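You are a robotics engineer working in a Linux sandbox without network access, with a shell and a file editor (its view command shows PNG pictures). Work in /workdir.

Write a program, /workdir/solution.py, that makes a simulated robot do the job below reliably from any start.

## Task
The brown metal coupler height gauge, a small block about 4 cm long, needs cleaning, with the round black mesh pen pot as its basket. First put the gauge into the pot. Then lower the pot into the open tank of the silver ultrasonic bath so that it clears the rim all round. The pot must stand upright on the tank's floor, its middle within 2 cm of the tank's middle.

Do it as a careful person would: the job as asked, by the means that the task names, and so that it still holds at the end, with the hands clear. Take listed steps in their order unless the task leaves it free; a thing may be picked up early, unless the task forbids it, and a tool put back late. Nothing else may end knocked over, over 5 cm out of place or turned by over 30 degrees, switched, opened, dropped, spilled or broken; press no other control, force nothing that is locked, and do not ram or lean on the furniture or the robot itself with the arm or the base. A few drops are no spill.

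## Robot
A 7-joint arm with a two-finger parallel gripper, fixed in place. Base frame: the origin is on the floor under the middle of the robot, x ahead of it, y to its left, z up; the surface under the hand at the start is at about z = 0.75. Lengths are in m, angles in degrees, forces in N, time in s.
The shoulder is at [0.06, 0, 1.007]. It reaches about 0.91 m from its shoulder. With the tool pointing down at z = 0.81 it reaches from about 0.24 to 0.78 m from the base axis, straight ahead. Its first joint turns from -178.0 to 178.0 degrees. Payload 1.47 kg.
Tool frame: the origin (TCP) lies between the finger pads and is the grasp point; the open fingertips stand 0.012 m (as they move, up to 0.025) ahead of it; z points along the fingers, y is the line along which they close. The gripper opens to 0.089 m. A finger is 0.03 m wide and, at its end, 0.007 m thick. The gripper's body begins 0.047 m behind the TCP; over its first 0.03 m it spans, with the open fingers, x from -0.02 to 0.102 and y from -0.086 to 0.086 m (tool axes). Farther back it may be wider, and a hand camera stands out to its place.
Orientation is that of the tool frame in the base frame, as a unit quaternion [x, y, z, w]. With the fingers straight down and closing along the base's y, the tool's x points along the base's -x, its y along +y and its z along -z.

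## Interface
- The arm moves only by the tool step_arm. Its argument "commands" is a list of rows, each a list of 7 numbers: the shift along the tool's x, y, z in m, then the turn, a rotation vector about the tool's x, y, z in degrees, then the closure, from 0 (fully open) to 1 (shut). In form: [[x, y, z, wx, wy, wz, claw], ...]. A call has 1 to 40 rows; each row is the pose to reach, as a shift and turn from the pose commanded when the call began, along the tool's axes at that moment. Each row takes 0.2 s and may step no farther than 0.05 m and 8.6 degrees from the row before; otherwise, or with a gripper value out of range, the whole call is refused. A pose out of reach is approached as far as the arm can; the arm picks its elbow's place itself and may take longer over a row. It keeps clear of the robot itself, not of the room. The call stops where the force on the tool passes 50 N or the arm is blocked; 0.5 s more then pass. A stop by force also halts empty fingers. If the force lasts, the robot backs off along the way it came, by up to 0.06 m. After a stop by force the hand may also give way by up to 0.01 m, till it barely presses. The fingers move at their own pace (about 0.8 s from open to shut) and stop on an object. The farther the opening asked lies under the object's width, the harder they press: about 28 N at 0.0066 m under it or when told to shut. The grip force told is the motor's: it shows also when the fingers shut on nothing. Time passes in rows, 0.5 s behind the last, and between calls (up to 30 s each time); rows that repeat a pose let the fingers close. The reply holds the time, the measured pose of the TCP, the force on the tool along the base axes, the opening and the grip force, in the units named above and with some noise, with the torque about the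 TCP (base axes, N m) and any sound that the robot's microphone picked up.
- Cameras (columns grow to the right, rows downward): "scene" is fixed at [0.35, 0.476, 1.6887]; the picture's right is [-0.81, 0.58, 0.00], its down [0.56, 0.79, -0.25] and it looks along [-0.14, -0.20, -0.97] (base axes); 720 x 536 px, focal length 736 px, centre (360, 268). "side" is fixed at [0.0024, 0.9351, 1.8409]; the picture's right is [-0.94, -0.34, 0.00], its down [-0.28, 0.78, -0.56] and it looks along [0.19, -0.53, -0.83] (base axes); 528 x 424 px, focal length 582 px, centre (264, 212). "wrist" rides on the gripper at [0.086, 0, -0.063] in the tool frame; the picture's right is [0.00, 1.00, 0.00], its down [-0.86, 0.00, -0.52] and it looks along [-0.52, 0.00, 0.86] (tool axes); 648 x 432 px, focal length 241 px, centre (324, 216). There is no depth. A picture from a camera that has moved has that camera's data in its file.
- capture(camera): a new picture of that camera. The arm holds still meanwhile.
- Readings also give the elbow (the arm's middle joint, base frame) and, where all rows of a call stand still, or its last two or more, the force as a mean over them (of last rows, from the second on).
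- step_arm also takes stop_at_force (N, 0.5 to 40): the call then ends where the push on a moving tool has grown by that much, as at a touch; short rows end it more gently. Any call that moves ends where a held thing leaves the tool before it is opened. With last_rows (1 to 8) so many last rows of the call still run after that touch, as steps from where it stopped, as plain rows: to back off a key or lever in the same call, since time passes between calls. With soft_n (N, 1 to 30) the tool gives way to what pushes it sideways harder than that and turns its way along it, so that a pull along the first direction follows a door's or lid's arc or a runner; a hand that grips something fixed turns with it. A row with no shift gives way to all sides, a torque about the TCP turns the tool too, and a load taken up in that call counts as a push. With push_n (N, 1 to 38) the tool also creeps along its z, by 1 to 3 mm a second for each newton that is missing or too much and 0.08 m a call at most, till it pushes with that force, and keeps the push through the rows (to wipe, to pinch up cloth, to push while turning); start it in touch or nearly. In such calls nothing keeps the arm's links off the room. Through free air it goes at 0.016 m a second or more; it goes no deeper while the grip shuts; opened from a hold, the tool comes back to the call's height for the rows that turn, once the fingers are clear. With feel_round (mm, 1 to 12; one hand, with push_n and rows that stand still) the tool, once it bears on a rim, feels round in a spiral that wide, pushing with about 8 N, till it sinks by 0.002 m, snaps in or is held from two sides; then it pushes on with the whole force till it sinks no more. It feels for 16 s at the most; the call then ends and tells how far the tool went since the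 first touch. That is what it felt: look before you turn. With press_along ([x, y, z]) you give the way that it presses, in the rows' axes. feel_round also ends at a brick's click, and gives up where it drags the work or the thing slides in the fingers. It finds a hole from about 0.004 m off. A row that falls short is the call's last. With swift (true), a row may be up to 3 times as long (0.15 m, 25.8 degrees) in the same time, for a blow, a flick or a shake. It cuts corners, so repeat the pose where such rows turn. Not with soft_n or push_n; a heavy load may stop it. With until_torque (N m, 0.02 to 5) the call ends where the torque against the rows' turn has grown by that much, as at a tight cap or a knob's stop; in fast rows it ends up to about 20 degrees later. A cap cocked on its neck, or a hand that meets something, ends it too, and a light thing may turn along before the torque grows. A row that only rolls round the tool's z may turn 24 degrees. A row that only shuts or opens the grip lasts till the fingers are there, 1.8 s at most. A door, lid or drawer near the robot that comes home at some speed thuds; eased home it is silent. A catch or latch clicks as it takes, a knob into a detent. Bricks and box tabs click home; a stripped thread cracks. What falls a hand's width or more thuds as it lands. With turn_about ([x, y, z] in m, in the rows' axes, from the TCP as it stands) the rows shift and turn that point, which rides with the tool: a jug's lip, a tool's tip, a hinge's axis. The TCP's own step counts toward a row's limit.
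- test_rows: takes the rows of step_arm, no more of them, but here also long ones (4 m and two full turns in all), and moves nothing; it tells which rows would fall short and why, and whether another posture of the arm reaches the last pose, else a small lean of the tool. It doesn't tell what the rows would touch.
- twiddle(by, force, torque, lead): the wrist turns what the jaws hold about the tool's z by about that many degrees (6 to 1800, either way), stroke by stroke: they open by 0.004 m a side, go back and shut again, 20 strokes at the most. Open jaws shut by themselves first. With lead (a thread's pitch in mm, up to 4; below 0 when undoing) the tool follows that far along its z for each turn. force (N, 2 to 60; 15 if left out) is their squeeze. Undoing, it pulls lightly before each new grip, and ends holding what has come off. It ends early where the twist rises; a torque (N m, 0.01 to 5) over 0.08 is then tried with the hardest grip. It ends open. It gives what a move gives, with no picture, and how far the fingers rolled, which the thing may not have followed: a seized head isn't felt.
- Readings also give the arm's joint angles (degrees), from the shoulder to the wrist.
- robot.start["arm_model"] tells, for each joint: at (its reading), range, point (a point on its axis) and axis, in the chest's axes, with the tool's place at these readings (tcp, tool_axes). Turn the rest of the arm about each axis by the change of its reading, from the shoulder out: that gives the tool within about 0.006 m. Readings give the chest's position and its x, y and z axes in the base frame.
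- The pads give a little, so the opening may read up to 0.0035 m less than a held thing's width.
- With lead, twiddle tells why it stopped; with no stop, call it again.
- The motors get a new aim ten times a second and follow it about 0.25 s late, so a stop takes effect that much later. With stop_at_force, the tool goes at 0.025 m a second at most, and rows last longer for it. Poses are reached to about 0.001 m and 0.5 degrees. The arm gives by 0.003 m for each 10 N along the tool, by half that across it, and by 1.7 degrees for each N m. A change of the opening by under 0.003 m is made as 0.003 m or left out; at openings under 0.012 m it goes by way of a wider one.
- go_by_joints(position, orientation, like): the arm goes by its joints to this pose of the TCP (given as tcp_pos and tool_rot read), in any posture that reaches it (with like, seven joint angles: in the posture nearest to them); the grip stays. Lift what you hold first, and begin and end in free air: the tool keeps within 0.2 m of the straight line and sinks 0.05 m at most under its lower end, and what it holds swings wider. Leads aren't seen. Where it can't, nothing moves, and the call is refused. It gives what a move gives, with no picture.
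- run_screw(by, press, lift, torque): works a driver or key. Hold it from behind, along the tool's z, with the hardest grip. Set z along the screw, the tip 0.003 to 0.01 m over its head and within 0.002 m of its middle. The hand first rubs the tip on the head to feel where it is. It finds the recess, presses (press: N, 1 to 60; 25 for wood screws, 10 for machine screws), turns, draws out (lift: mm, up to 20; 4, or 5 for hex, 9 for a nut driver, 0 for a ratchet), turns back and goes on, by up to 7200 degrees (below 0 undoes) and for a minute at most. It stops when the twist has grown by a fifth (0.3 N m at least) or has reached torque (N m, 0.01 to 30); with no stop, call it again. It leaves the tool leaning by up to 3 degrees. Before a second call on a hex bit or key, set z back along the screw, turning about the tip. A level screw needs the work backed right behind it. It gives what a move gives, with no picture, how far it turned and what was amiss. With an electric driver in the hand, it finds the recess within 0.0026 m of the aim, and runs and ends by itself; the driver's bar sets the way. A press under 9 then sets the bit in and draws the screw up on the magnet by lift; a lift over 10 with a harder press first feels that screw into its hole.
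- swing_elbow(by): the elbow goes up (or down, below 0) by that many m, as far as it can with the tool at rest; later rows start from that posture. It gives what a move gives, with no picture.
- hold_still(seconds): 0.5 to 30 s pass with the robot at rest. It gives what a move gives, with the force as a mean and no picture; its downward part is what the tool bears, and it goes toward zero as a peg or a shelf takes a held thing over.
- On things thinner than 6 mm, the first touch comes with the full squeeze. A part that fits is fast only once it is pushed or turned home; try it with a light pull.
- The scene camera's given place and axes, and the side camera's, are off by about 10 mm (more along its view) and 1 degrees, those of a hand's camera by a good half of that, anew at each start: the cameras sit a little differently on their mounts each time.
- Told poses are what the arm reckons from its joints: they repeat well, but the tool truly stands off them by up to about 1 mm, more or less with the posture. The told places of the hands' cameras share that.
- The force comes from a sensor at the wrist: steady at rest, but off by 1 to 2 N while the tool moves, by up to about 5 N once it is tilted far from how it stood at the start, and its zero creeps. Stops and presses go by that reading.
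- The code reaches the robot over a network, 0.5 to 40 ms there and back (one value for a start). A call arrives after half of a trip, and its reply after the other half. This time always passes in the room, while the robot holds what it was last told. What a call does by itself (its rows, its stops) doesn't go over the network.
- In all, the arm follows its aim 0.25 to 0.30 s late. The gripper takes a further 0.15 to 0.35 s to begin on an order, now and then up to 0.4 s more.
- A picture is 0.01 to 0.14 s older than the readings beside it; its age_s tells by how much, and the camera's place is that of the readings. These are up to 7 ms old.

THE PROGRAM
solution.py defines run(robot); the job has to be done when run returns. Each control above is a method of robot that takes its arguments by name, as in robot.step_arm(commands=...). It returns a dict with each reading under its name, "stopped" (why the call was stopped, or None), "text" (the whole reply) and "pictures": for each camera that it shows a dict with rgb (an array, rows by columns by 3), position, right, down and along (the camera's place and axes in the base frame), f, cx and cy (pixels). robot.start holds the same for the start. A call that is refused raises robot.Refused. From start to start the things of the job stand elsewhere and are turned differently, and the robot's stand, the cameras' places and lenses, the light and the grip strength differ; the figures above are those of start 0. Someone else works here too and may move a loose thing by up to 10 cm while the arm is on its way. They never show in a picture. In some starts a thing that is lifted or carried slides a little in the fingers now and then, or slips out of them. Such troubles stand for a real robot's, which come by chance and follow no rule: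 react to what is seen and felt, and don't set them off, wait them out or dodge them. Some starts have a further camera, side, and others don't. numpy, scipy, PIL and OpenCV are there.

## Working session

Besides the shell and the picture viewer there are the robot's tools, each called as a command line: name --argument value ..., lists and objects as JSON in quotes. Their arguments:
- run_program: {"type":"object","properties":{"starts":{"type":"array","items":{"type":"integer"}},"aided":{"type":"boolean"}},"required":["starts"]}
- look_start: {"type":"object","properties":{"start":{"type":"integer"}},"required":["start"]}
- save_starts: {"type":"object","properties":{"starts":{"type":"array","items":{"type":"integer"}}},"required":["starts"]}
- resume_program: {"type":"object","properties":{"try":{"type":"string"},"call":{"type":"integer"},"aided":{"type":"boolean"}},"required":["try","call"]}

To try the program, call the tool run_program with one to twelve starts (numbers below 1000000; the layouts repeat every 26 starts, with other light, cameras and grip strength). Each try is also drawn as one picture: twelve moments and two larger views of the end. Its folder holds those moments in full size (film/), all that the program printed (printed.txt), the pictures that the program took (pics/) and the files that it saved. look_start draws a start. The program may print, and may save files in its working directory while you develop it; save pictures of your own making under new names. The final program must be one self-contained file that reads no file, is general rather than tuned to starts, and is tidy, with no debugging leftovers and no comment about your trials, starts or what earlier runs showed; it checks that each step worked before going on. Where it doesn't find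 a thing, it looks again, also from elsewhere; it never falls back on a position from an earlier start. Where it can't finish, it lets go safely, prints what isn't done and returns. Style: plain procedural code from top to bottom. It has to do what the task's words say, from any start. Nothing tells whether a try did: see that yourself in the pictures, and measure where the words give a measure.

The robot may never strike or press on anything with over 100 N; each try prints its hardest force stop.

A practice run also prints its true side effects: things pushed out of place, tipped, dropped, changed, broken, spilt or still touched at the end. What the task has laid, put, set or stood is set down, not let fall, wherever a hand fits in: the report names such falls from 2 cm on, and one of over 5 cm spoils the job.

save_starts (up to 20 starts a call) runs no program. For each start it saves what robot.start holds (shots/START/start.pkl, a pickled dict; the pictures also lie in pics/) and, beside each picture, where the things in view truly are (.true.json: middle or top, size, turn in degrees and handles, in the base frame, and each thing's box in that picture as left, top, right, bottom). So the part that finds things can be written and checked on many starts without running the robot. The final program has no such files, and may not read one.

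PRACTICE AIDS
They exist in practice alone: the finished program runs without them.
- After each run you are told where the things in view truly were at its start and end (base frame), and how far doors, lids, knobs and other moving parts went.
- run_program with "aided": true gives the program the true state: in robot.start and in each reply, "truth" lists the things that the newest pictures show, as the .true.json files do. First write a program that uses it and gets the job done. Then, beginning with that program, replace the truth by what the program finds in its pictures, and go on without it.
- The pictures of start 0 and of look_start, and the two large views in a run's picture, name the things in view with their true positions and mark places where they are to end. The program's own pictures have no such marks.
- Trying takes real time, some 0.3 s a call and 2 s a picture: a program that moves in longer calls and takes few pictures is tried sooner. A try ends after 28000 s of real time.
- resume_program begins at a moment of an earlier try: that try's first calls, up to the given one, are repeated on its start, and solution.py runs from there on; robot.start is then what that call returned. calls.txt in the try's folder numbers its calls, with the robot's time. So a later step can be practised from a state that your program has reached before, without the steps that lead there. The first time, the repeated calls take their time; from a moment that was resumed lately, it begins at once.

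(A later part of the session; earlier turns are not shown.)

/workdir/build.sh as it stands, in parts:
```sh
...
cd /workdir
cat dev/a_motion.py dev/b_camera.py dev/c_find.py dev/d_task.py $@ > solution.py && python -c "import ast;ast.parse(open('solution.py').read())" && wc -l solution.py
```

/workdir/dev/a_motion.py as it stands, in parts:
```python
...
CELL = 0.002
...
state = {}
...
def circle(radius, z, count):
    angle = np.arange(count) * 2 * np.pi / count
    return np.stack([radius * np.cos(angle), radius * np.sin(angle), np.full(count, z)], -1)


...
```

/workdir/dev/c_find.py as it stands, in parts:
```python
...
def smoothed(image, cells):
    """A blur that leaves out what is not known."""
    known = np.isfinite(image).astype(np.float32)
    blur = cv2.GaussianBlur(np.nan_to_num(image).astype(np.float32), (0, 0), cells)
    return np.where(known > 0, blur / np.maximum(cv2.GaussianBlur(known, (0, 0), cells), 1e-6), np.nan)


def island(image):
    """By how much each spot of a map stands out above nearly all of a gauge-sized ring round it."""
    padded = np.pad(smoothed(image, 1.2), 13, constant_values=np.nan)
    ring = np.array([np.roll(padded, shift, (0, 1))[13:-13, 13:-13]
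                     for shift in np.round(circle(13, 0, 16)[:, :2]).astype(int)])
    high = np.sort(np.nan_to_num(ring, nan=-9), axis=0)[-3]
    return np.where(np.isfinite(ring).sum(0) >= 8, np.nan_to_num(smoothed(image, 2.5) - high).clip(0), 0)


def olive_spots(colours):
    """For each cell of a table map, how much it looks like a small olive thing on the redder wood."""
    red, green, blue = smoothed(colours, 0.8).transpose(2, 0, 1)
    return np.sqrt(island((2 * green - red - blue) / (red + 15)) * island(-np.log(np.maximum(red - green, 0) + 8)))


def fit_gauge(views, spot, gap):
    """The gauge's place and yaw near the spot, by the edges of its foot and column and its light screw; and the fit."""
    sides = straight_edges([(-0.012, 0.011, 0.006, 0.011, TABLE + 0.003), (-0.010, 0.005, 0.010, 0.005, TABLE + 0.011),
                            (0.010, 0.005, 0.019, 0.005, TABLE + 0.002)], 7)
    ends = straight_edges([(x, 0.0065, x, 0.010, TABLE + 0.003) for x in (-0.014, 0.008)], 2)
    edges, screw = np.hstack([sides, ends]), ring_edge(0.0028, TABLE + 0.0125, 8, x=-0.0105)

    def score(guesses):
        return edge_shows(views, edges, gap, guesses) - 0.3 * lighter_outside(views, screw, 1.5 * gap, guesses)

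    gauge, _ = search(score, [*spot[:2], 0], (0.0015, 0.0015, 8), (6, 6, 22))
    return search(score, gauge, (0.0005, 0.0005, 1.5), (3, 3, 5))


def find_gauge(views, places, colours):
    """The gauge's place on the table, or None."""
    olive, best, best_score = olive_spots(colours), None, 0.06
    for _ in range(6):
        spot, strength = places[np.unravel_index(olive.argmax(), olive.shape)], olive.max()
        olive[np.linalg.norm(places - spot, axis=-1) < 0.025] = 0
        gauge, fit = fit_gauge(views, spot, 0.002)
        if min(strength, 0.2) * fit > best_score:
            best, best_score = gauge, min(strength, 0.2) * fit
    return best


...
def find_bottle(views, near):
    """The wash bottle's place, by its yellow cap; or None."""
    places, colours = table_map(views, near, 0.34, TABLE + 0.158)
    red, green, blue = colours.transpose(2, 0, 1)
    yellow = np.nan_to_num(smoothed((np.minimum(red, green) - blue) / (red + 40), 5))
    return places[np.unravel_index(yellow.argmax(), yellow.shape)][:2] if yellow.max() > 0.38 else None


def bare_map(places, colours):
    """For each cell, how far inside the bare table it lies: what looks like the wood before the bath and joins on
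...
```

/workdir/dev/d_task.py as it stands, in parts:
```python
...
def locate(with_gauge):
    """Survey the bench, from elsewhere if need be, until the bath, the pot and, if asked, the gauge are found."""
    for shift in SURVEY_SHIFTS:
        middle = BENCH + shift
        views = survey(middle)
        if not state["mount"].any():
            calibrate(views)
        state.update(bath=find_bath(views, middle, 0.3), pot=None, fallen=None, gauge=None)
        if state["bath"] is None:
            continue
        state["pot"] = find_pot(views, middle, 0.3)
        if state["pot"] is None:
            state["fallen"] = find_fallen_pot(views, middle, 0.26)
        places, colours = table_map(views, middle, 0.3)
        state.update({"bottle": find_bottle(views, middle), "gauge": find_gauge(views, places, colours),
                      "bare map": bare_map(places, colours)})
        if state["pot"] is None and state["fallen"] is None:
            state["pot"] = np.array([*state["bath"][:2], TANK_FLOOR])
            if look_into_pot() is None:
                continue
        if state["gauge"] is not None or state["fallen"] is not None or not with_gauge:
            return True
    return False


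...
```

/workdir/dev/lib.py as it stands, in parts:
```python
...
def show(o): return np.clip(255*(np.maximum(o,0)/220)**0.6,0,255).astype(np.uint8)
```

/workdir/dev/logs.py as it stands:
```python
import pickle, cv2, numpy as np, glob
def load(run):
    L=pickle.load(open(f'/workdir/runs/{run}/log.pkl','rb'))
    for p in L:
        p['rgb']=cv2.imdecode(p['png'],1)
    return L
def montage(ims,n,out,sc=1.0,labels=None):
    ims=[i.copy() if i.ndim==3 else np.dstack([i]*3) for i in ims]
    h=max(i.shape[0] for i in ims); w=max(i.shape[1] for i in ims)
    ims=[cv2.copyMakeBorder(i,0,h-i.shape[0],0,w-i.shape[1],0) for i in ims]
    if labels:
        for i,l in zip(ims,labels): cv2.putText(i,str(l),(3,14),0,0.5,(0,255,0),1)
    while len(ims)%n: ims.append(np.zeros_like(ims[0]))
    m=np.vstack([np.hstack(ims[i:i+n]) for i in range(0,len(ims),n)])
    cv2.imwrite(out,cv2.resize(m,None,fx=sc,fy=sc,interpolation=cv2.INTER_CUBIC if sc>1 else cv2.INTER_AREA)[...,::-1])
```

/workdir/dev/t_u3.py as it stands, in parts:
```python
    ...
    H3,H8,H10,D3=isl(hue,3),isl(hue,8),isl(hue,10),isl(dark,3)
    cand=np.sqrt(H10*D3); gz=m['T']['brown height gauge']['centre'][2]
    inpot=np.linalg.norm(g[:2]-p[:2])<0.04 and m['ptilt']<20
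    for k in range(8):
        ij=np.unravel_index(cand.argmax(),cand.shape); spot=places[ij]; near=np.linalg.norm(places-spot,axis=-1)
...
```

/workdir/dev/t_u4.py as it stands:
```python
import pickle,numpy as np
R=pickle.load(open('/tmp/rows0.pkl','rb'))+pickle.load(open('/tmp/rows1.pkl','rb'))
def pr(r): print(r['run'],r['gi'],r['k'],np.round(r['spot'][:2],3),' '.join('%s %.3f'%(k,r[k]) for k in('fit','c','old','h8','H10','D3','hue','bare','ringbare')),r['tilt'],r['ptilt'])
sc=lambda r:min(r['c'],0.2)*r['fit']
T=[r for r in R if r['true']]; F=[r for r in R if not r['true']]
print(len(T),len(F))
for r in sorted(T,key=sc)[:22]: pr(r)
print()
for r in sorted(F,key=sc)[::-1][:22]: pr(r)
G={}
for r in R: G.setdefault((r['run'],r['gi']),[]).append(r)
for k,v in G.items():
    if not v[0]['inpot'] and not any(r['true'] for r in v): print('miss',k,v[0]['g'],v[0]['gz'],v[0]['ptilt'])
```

View /workdir/m.png

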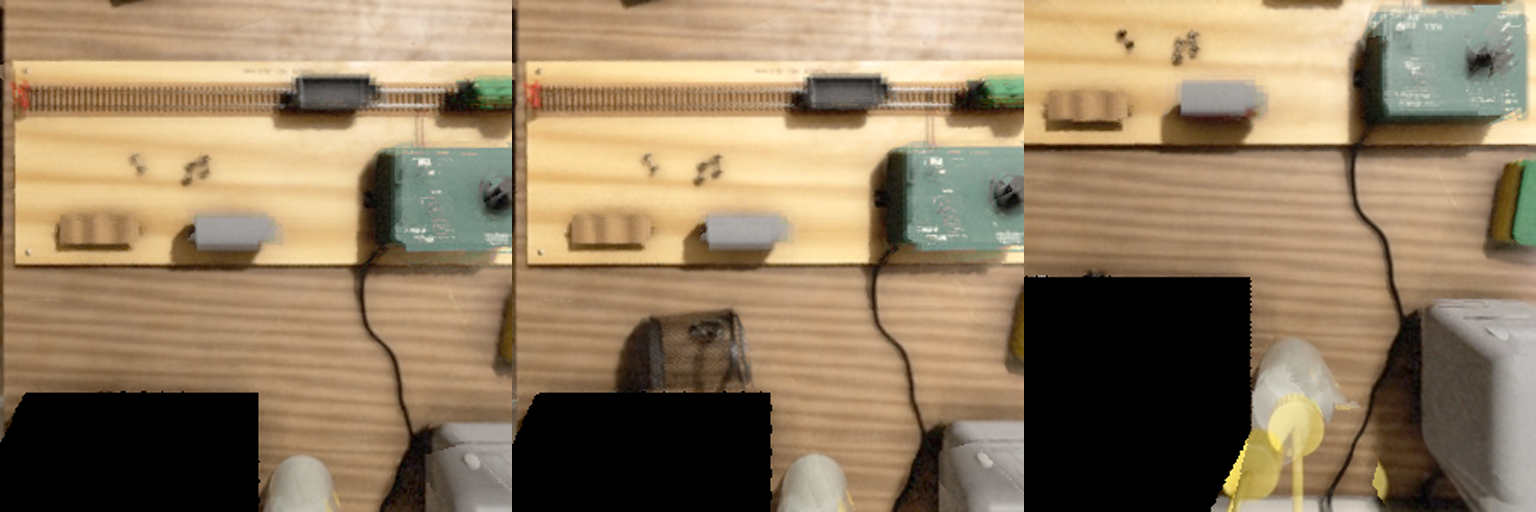

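```bash
cd /workdir; python - <<'E'
s=open('dev/c_find.py').read()
a=s.index('def island(image):'); b=s.index('def fit_gauge')
s=s[:a]+'''def island(image):
    """By how much each spot of a map stands out above nearly all of a gauge-sized ring round it."""
    padded = np.pad(smoothed(image, 1.2), 13, constant_values=9)
    ring = np.array([np.roll(padded, shift, (0, 1))[13:-13, 13:-13]
                     for shift in np.round(circle(13, 0, 16)[:, :2]).astype(int)])
    high = np.sort(np.nan_to_num(ring, nan=-9), axis=0)[-3]
    return np.where(np.isfinite(ring).sum(0) >= 8, np.nan_to_num(smoothed(image, 2.5) - high).clip(0), 0)


def olive_spots(colours, bare):
    """For each cell of a table map, how much it looks like a small olive thing on the redder wood."""
    red, green, blue = smoothed(colours, 0.8).transpose(2, 0, 1)
    hue = smoothed((2 * green - red - blue) / (red + 15), 2.5)
    greener = np.nan_to_num(hue - np.nanmedian(hue[bare])).clip(0)
    on_table = cv2.blur(bare.astype(np.float32), (35, 35)) > 0.2
    return on_table * np.sqrt(greener * island(-np.log(np.maximum(red - green, 0) + 8)))


'''+s[b:]
s=s.replace('''def find_gauge(views, places, colours):
    """The gauge's place on the table, or None."""
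    olive, best, best_score = olive_spots(colours), None, 0.06
''','''def find_gauge(views, colours):
    """The gauge's place on the table, or None."""
    places, radius = state["bare map"]
    olive, best, best_score = olive_spots(colours, radius > 0), None, 0.06
''')
open('dev/c_find.py','w').write(s)
s=open('dev/d_task.py').read()
s=s.replace('''        state.update({"bottle": find_bottle(views, middle), "gauge": find_gauge(views, places, colours),
                      "bare map": bare_map(places, colours)})
''','''        state["bare map"] = bare_map(places, colours)
        state.update(bottle=find_bottle(views, middle), gauge=find_gauge(views, colours))
''')
open('dev/d_task.py','w').write(s)
s=open('dev/t_u3.py').read()
s=s.replace("cand=np.sqrt(H10*D3);","cand=olive_spots(colours,state['bare map'][1]>0);").replace('for k in range(8)','for k in range(5)')
open('dev/t_u3.py','w').write(s)
E
(OMP_NUM_THREADS=1 python dev/t_u3.py 0 & OMP_NUM_THREADS=1 python dev/t_u3.py 1; wait) 2>&1 | tail; python dev/t_u4.py | grep -v -E "miss.*(start34|start49|025_start14)"
```

```text
400
420
132 688
013_start34 21 2 [0.292 0.488] fit 0.261 c 0.044 old 0.041 h8 0.049 H10 0.043 D3 0.059 hue 0.033 bare 0.052 ringbare 1.000 133 91
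019_start34 0 2 [0.292 0.487] fit 0.217 c 0.059 old 0.058 h8 0.063 H10 0.045 D3 0.101 hue 0.035 bare 0.052 ringbare 1.000 133 91
013_start34 39 4 [0.296 0.487] fit 0.286 c 0.050 old 0.050 h8 0.056 H10 0.056 D3 0.059 hue 0.042 bare 0.051 ringbare 1.000 133 91
026_start14 19 4 [0.212 0.514] fit 0.371 c 0.047 old 0.000 h8 0.049 H10 0.005 D3 0.241 hue 0.007 bare -0.010 ringbare 0.562 0 0
013_start33 30 0 [0.272 0.488] fit 0.361 c 0.113 old 0.114 h8 0.124 H10 0.047 D3 0.359 hue 0.005 bare 0.064 ringbare 1.000 22 90
019_start34 18 0 [0.297 0.303] fit 0.470 c 0.104 old 0.100 h8 0.116 H10 0.079 D3 0.213 hue 0.053 bare -0.018 ringbare 0.312 11 180
013_start33 18 1 [0.274 0.476] fit 0.388 c 0.126 old 0.131 h8 0.147 H10 0.046 D3 0.492 hue 0.001 bare 0.068 ringbare 1.000 22 90
013_start33 24 0 [0.276 0.474] fit 0.383 c 0.137 old 0.141 h8 0.152 H10 0.053 D3 0.477 hue 0.008 bare 0.071 ringbare 1.000 22 90
026_start29 19 0 [0.344 0.554] fit 0.315 c 0.170 old 0.160 h8 0.170 H10 0.039 D3 0.762 hue -0.004 bare -0.004 ringbare 1.000 125 0
013_start33 12 0 [0.275 0.474] fit 0.373 c 0.153 old 0.158 h8 0.169 H10 0.060 D3 0.501 hue 0.017 bare 0.070 ringbare 1.000 22 90
019_start34 25 0 [0.295 0.304] fit 0.481 c 0.125 old 0.126 h8 0.139 H10 0.067 D3 0.295 hue 0.053 bare -0.016 ringbare 0.312 11 180
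019_start34 39 0 [0.296 0.303] fit 0.490 c 0.128 old 0.130 h8 0.141 H10 0.080 D3 0.270 hue 0.062 bare -0.018 ringbare 0.312 11 180
023_start50 26 0 [0.342 0.57 ] fit 0.401 c 0.173 old 0.164 h8 0.176 H10 0.041 D3 0.768 hue 0.019 bare -0.008 ringbare 1.000 125 0
023_start50 19 0 [0.34  0.565] fit 0.377 c 0.192 old 0.180 h8 0.192 H10 0.049 D3 0.750 hue 0.029 bare -0.006 ringbare 0.688 125 0
019_start34 46 0 [0.294 0.302] fit 0.490 c 0.150 old 0.145 h8 0.163 H10 0.093 D3 0.314 hue 0.073 bare -0.018 ringbare 0.312 11 180
019_start34 32 0 [0.292 0.307] fit 0.492 c 0.155 old 0.156 h8 0.169 H10 0.089 D3 0.333 hue 0.073 bare -0.014 ringbare 0.438 11 180
019_start34 53 0 [0.294 0.305] fit 0.486 c 0.158 old 0.161 h8 0.170 H10 0.093 D3 0.374 hue 0.069 bare -0.016 ringbare 0.312 11 180
026_start29 25 0 [0.346 0.552] fit 0.386 c 0.203 old 0.196 h8 0.200 H10 0.050 D3 0.817 hue 0.008 bare -0.007 ringbare 1.000 125 0
026_start14 19 0 [0.238 0.508] fit 0.545 c 0.143 old 0.138 h8 0.143 H10 0.077 D3 0.268 hue 0.074 bare -0.003 ringbare 0.812 0 0
020_start37 37 0 [0.24  0.632] fit 0.424 c 0.215 old 0.203 h8 0.207 H10 0.076 D3 0.567 hue 0.030 bare -0.009 ringbare 0.938 0 0
020_start37 28 0 [0.242 0.634] fit 0.434 c 0.209 old 0.188 h8 0.199 H10 0.078 D3 0.521 hue 0.031 bare -0.010 ringbare 1.000 0 0
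013_start26 43 0 [0.264 0.498] fit 0.444 c 0.269 old 0.257 h8 0.269 H10 0.105 D3 0.707 hue 0.083 bare -0.010 ringbare 0.938 180 0

013_start31 0 2 [0.19  0.686] fit 0.390 c 0.219 old 0.103 h8 0.132 H10 0.083 D3 0.212 hue 0.181 bare -0.014 ringbare 0.375 0 0
025_start51 0 1 [0.252 0.676] fit 0.439 c 0.155 old 0.000 h8 0.048 H10 0.065 D3 0.308 hue 0.088 bare 0.002 ringbare 0.500 0 0
026_start51 9 1 [0.251 0.676] fit 0.440 c 0.153 old 0.000 h8 0.044 H10 0.071 D3 0.267 hue 0.098 bare -0.002 ringbare 0.438 0 0
026_start51 9 2 [0.251 0.648] fit 0.430 c 0.152 old 0.000 h8 0.061 H10 0.075 D3 0.258 hue 0.099 bare -0.002 ringbare 0.562 0 0
026_start51 17 1 [0.251 0.674] fit 0.442 c 0.146 old 0.000 h8 0.069 H10 0.068 D3 0.260 hue 0.094 bare -0.002 ringbare 0.375 0 0
026_start51 0 1 [0.252 0.676] fit 0.432 c 0.147 old 0.000 h8 0.053 H10 0.066 D3 0.274 hue 0.089 bare 0.002 ringbare 0.500 0 0
023_start49 29 0 [0.203 0.638] fit 0.448 c 0.139 old 0.000 h8 0.000 H10 0.000 D3 0.410 hue 0.072 bare -0.006 ringbare 0.188 0 0
026_start51 0 2 [0.252 0.646] fit 0.425 c 0.143 old 0.000 h8 0.054 H10 0.061 D3 0.268 hue 0.087 bare 0.002 ringbare 0.562 0 0
020_start37 19 1 [0.204 0.664] fit 0.420 c 0.144 old 0.000 h8 0.061 H10 0.058 D3 0.256 hue 0.027 bare 0.002 ringbare 0.250 0 0
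024_start37 11 1 [0.203 0.654] fit 0.431 c 0.139 old 0.000 h8 0.073 H10 0.050 D3 0.225 hue 0.034 bare 0.002 ringbare 0.438 0 0
010_start12 0 1 [0.254 0.657] fit 0.430 c 0.139 old 0.000 h8 0.044 H10 0.052 D3 0.283 hue 0.057 bare 0.004 ringbare 0.562 0 0
025_start51 0 2 [0.252 0.65 ] fit 0.432 c 0.138 old 0.000 h8 0.043 H10 0.057 D3 0.262 hue 0.083 bare 0.004 ringbare 0.562 0 0
023_start51 0 1 [0.252 0.644] fit 0.431 c 0.137 old 0.000 h8 0.065 H10 0.063 D3 0.249 hue 0.085 bare 0.004 ringbare 0.562 0 0
023_start51 0 2 [0.252 0.674] fit 0.430 c 0.136 old 0.000 h8 0.045 H10 0.061 D3 0.258 hue 0.083 bare 0.004 ringbare 0.500 0 0
025_start51 7 2 [0.252 0.678] fit 0.453 c 0.129 old 0.000 h8 0.056 H10 0.051 D3 0.262 hue 0.074 bare 0.004 ringbare 0.500 0 0
020_start37 10 1 [0.204 0.658] fit 0.419 c 0.140 old 0.000 h8 0.087 H10 0.061 D3 0.262 hue 0.021 bare 0.002 ringbare 0.438 0 0
025_start51 7 1 [0.252 0.65 ] fit 0.432 c 0.135 old 0.000 h8 0.058 H10 0.052 D3 0.281 hue 0.075 bare 0.004 ringbare 0.562 0 0
020_start36 0 1 [0.204 0.624] fit 0.412 c 0.140 old 0.000 h8 0.062 H10 0.061 D3 0.249 hue 0.066 bare 0.002 ringbare 0.500 0 0
011_start16 0 1 [0.204 0.723] fit 0.436 c 0.130 old 0.000 h8 0.056 H10 0.041 D3 0.274 hue 0.052 bare 0.004 ringbare 0.500 0 0
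020_start24 0 1 [0.255 0.712] fit 0.415 c 0.136 old 0.000 h8 0.060 H10 0.057 D3 0.262 hue 0.067 bare 0.004 ringbare 0.562 0 0
013_start31 0 3 [0.198 0.65 ] fit 0.393 c 0.144 old 0.000 h8 0.042 H10 0.136 D3 0.133 hue 0.110 bare -0.006 ringbare 0.438 0 0
020_start36 0 2 [0.204 0.598] fit 0.412 c 0.136 old 0.000 h8 0.054 H10 0.052 D3 0.258 hue 0.059 bare 0.002 ringbare 0.562 0 0
```

```bash
cd /workdir; python - <<'E'
s=open('dev/c_find.py').read()
a=s.index('def island(image):'); b=s.index('def fit_gauge')
s=s[:a]+'''def island(image, share):
    """By how much each spot of a map stands out above this share of a gauge-sized ring round it."""
    padded = np.pad(smoothed(image, 1.2), 13, constant_values=9)
    ring = np.array([np.roll(padded, shift, (0, 1))[13:-13, 13:-13]
                     for shift in np.round(circle(13, 0, 16)[:, :2]).astype(int)])
    known = np.isfinite(ring).sum(0)
    level = np.take_along_axis(np.sort(ring, axis=0), (share * known[None]).astype(int), 0)[0]
    return (known >= 8) * np.nan_to_num(smoothed(image, 2.5) - level).clip(0)


def olive_spots(colours):
    """For each cell of a table map, how much it looks like a small olive thing on the redder wood."""
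    red, green, blue = smoothed(colours, 0.8).transpose(2, 0, 1)
    greener = island((2 * green - red - blue) / (red + 15), 0.55)
    duller = island(-np.log(np.maximum(red - green, 0) + 8), 0.82)
    return np.sqrt(greener * duller)


'''+s[b:]
s=s.replace('''    olive, best, best_score = olive_spots(colours, radius > 0), None, 0.06
''','''    on_table = cv2.blur(np.float32(radius > 0), (35, 35)) > 0.2
    olive, best, best_score = on_table * olive_spots(colours), None, 0.06
''')
open('dev/c_find.py','w').write(s)
s=open('dev/t_u3.py').read()
s=s.replace("cand=olive_spots(colours,state['bare map'][1]>0);","cand=olive_spots(colours)*(cv2.blur(np.float32(state['bare map'][1] > 0), (35, 35)) > 0.2);")
open('dev/t_u3.py','w').write(s)
E
(OMP_NUM_THREADS=1 python dev/t_u3.py 0 & OMP_NUM_THREADS=1 python dev/t_u3.py 1; wait) 2>&1 | tail; sed -i 's/\[:22\]/[:14]/g; s/T=\[r for r in R if r\[.true.\]\]/T=[r for r in R if r["true"] and r["ptilt"]<20]/' dev/t_u4.py; python dev/t_u4.py | grep -v -E "miss.*(start34|start49|025_start14)"
```

```text
400
420
118 685
026_start29 19 0 [0.344 0.554] fit 0.315 c 0.170 old 0.160 h8 0.170 H10 0.039 D3 0.762 hue -0.004 bare -0.004 ringbare 1.000 125 0
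023_start50 26 0 [0.342 0.57 ] fit 0.401 c 0.176 old 0.164 h8 0.176 H10 0.041 D3 0.768 hue 0.019 bare -0.008 ringbare 1.000 125 0
023_start50 19 0 [0.34  0.569] fit 0.377 c 0.191 old 0.180 h8 0.192 H10 0.054 D3 0.709 hue 0.031 bare -0.006 ringbare 0.750 125 0
026_start29 25 0 [0.346 0.552] fit 0.386 c 0.200 old 0.196 h8 0.200 H10 0.050 D3 0.817 hue 0.008 bare -0.007 ringbare 1.000 125 0
026_start14 19 0 [0.238 0.508] fit 0.545 c 0.143 old 0.138 h8 0.143 H10 0.077 D3 0.268 hue 0.074 bare -0.003 ringbare 0.812 0 0
020_start37 37 0 [0.24  0.632] fit 0.424 c 0.207 old 0.203 h8 0.207 H10 0.076 D3 0.567 hue 0.030 bare -0.009 ringbare 0.938 0 0
020_start37 28 0 [0.242 0.634] fit 0.434 c 0.199 old 0.188 h8 0.199 H10 0.078 D3 0.521 hue 0.031 bare -0.010 ringbare 1.000 0 0
013_start26 43 0 [0.264 0.498] fit 0.444 c 0.269 old 0.257 h8 0.269 H10 0.105 D3 0.707 hue 0.083 bare -0.010 ringbare 0.938 180 0
013_start26 27 0 [0.262 0.496] fit 0.449 c 0.254 old 0.244 h8 0.254 H10 0.099 D3 0.653 hue 0.078 bare -0.012 ringbare 0.938 180 0
020_start37 10 0 [0.242 0.63 ] fit 0.454 c 0.228 old 0.218 h8 0.228 H10 0.090 D3 0.581 hue 0.041 bare -0.006 ringbare 0.875 0 0
010_start11 0 0 [0.244 0.628] fit 0.457 c 0.225 old 0.221 h8 0.226 H10 0.087 D3 0.587 hue 0.048 bare -0.008 ringbare 0.625 0 0
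013_start26 51 0 [0.264 0.495] fit 0.460 c 0.254 old 0.245 h8 0.254 H10 0.091 D3 0.710 hue 0.067 bare -0.013 ringbare 0.938 180 0
013_start26 19 0 [0.262 0.496] fit 0.463 c 0.242 old 0.232 h8 0.242 H10 0.098 D3 0.610 hue 0.076 bare -0.012 ringbare 0.938 180 0
024_start47 19 0 [0.29 0.73] fit 0.464 c 0.203 old 0.184 h8 0.203 H10 0.055 D3 0.776 hue 0.040 bare -0.008 ringbare 1.000 125 0

013_start31 0 2 [0.19  0.686] fit 0.390 c 0.132 old 0.103 h8 0.132 H10 0.083 D3 0.212 hue 0.181 bare -0.014 ringbare 0.375 0 0
023_start50 19 1 [0.254 0.705] fit 0.403 c 0.110 old 0.000 h8 0.110 H10 0.040 D3 0.347 hue 0.024 bare 0.006 ringbare 0.562 125 0
021_start34 0 0 [0.204 0.649] fit 0.424 c 0.098 old 0.000 h8 0.098 H10 0.037 D3 0.266 hue 0.046 bare 0.006 ringbare 0.562 133 91
023_start49 0 1 [0.353 0.43 ] fit 0.339 c 0.119 old 0.121 h8 0.122 H10 0.022 D3 0.692 hue 0.043 bare -0.008 ringbare 0.438 0 0
018_start33 6 1 [0.203 0.601] fit 0.395 c 0.099 old 0.000 h8 0.099 H10 0.034 D3 0.314 hue 0.009 bare 0.006 ringbare 0.562 0 0
011_start4 0 1 [0.201 0.732] fit 0.419 c 0.093 old 0.000 h8 0.093 H10 0.051 D3 0.215 hue 0.053 bare 0.002 ringbare 0.500 0 0
025_start14 27 0 [0.208 0.636] fit 0.418 c 0.092 old 0.000 h8 0.092 H10 0.028 D3 0.354 hue 0.030 bare 0.010 ringbare 0.562 179 91
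020_start33 0 3 [0.202 0.598] fit 0.402 c 0.095 old 0.000 h8 0.095 H10 0.034 D3 0.317 hue 0.016 bare 0.004 ringbare 0.562 0 0
011_start17 0 2 [0.156 0.656] fit 0.412 c 0.093 old 0.000 h8 0.093 H10 0.028 D3 0.347 hue 0.046 bare 0.004 ringbare 0.500 0 0
023_start50 40 0 [0.252 0.695] fit 0.418 c 0.091 old 0.000 h8 0.091 H10 0.036 D3 0.242 hue 0.024 bare 0.004 ringbare 0.562 125 0
013_start33 30 1 [0.35  0.386] fit 0.346 c 0.109 old 0.055 h8 0.097 H10 0.079 D3 0.251 hue -0.029 bare -0.018 ringbare 0.375 22 90
024_start47 0 1 [0.252 0.713] fit 0.424 c 0.089 old 0.000 h8 0.089 H10 0.035 D3 0.305 hue 0.032 bare 0.002 ringbare 0.562 0 0
019_start34 18 1 [0.203 0.655] fit 0.429 c 0.088 old 0.000 h8 0.088 H10 0.032 D3 0.248 hue 0.041 bare 0.004 ringbare 0.562 11 180
026_start29 0 1 [0.253 0.722] fit 0.446 c 0.084 old 0.000 h8 0.084 H10 0.032 D3 0.231 hue -0.002 bare 0.006 ringbare 0.562 0 0
```

```bash
cd /workdir; cat > dev/t_u6.py <<'E'
exec(open('/workdir/dev/lib.py').read())
M=pickle.load(open('/tmp/maps0.pkl','rb'))+pickle.load(open('/tmp/maps1.pkl','rb'))
ims=[]
pick=[('026_start29',1),('026_start51',1),('026_start14',2),('020_start37',0),('023_start50',2),('024_start47',1),('013_start26',2),('020_start36',0)]
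for run,k in pick:
    ms=[m for m in M if m['run']==run]; m=ms[k] if run!='026_start29' else ms[5]
    b,p,g=m['b'],m['p'],m['g']
    state.update(bath=b,pot=p,fallen=None)
    colours=m['colours'].astype(np.float32); n=colours.shape[0]; a=np.arange(n)*CELL
    places=np.stack(np.meshgrid(m['places'][0]+a,m['places'][1]+a,[m['places'][2]],indexing='ij'),-1)[:,:,0]
    _,r=bare_map(places,colours)
    cl=cv2.morphologyEx((r>0).astype(np.uint8),cv2.MORPH_CLOSE,cv2.getStructuringElement(cv2.MORPH_ELLIPSE,(45,45)))
    im=cv2.resize(show(np.nan_to_num(colours)),None,fx=2,fy=2,interpolation=cv2.INTER_CUBIC)
    for mask,c in (((r>0).astype(np.uint8),(0,0,255)),(cl,(255,0,0))):
        cs,_=cv2.findContours(cv2.resize(mask,None,fx=2,fy=2,interpolation=cv2.INTER_NEAREST),cv2.RETR_LIST,cv2.CHAIN_APPROX_NONE); cv2.drawContours(im,cs,-1,c,1)
    ims.append(im[80:430,60:540])
montage(ims,3,'m.png')
E
python dev/t_u6.py
```

```text
(no output)
```

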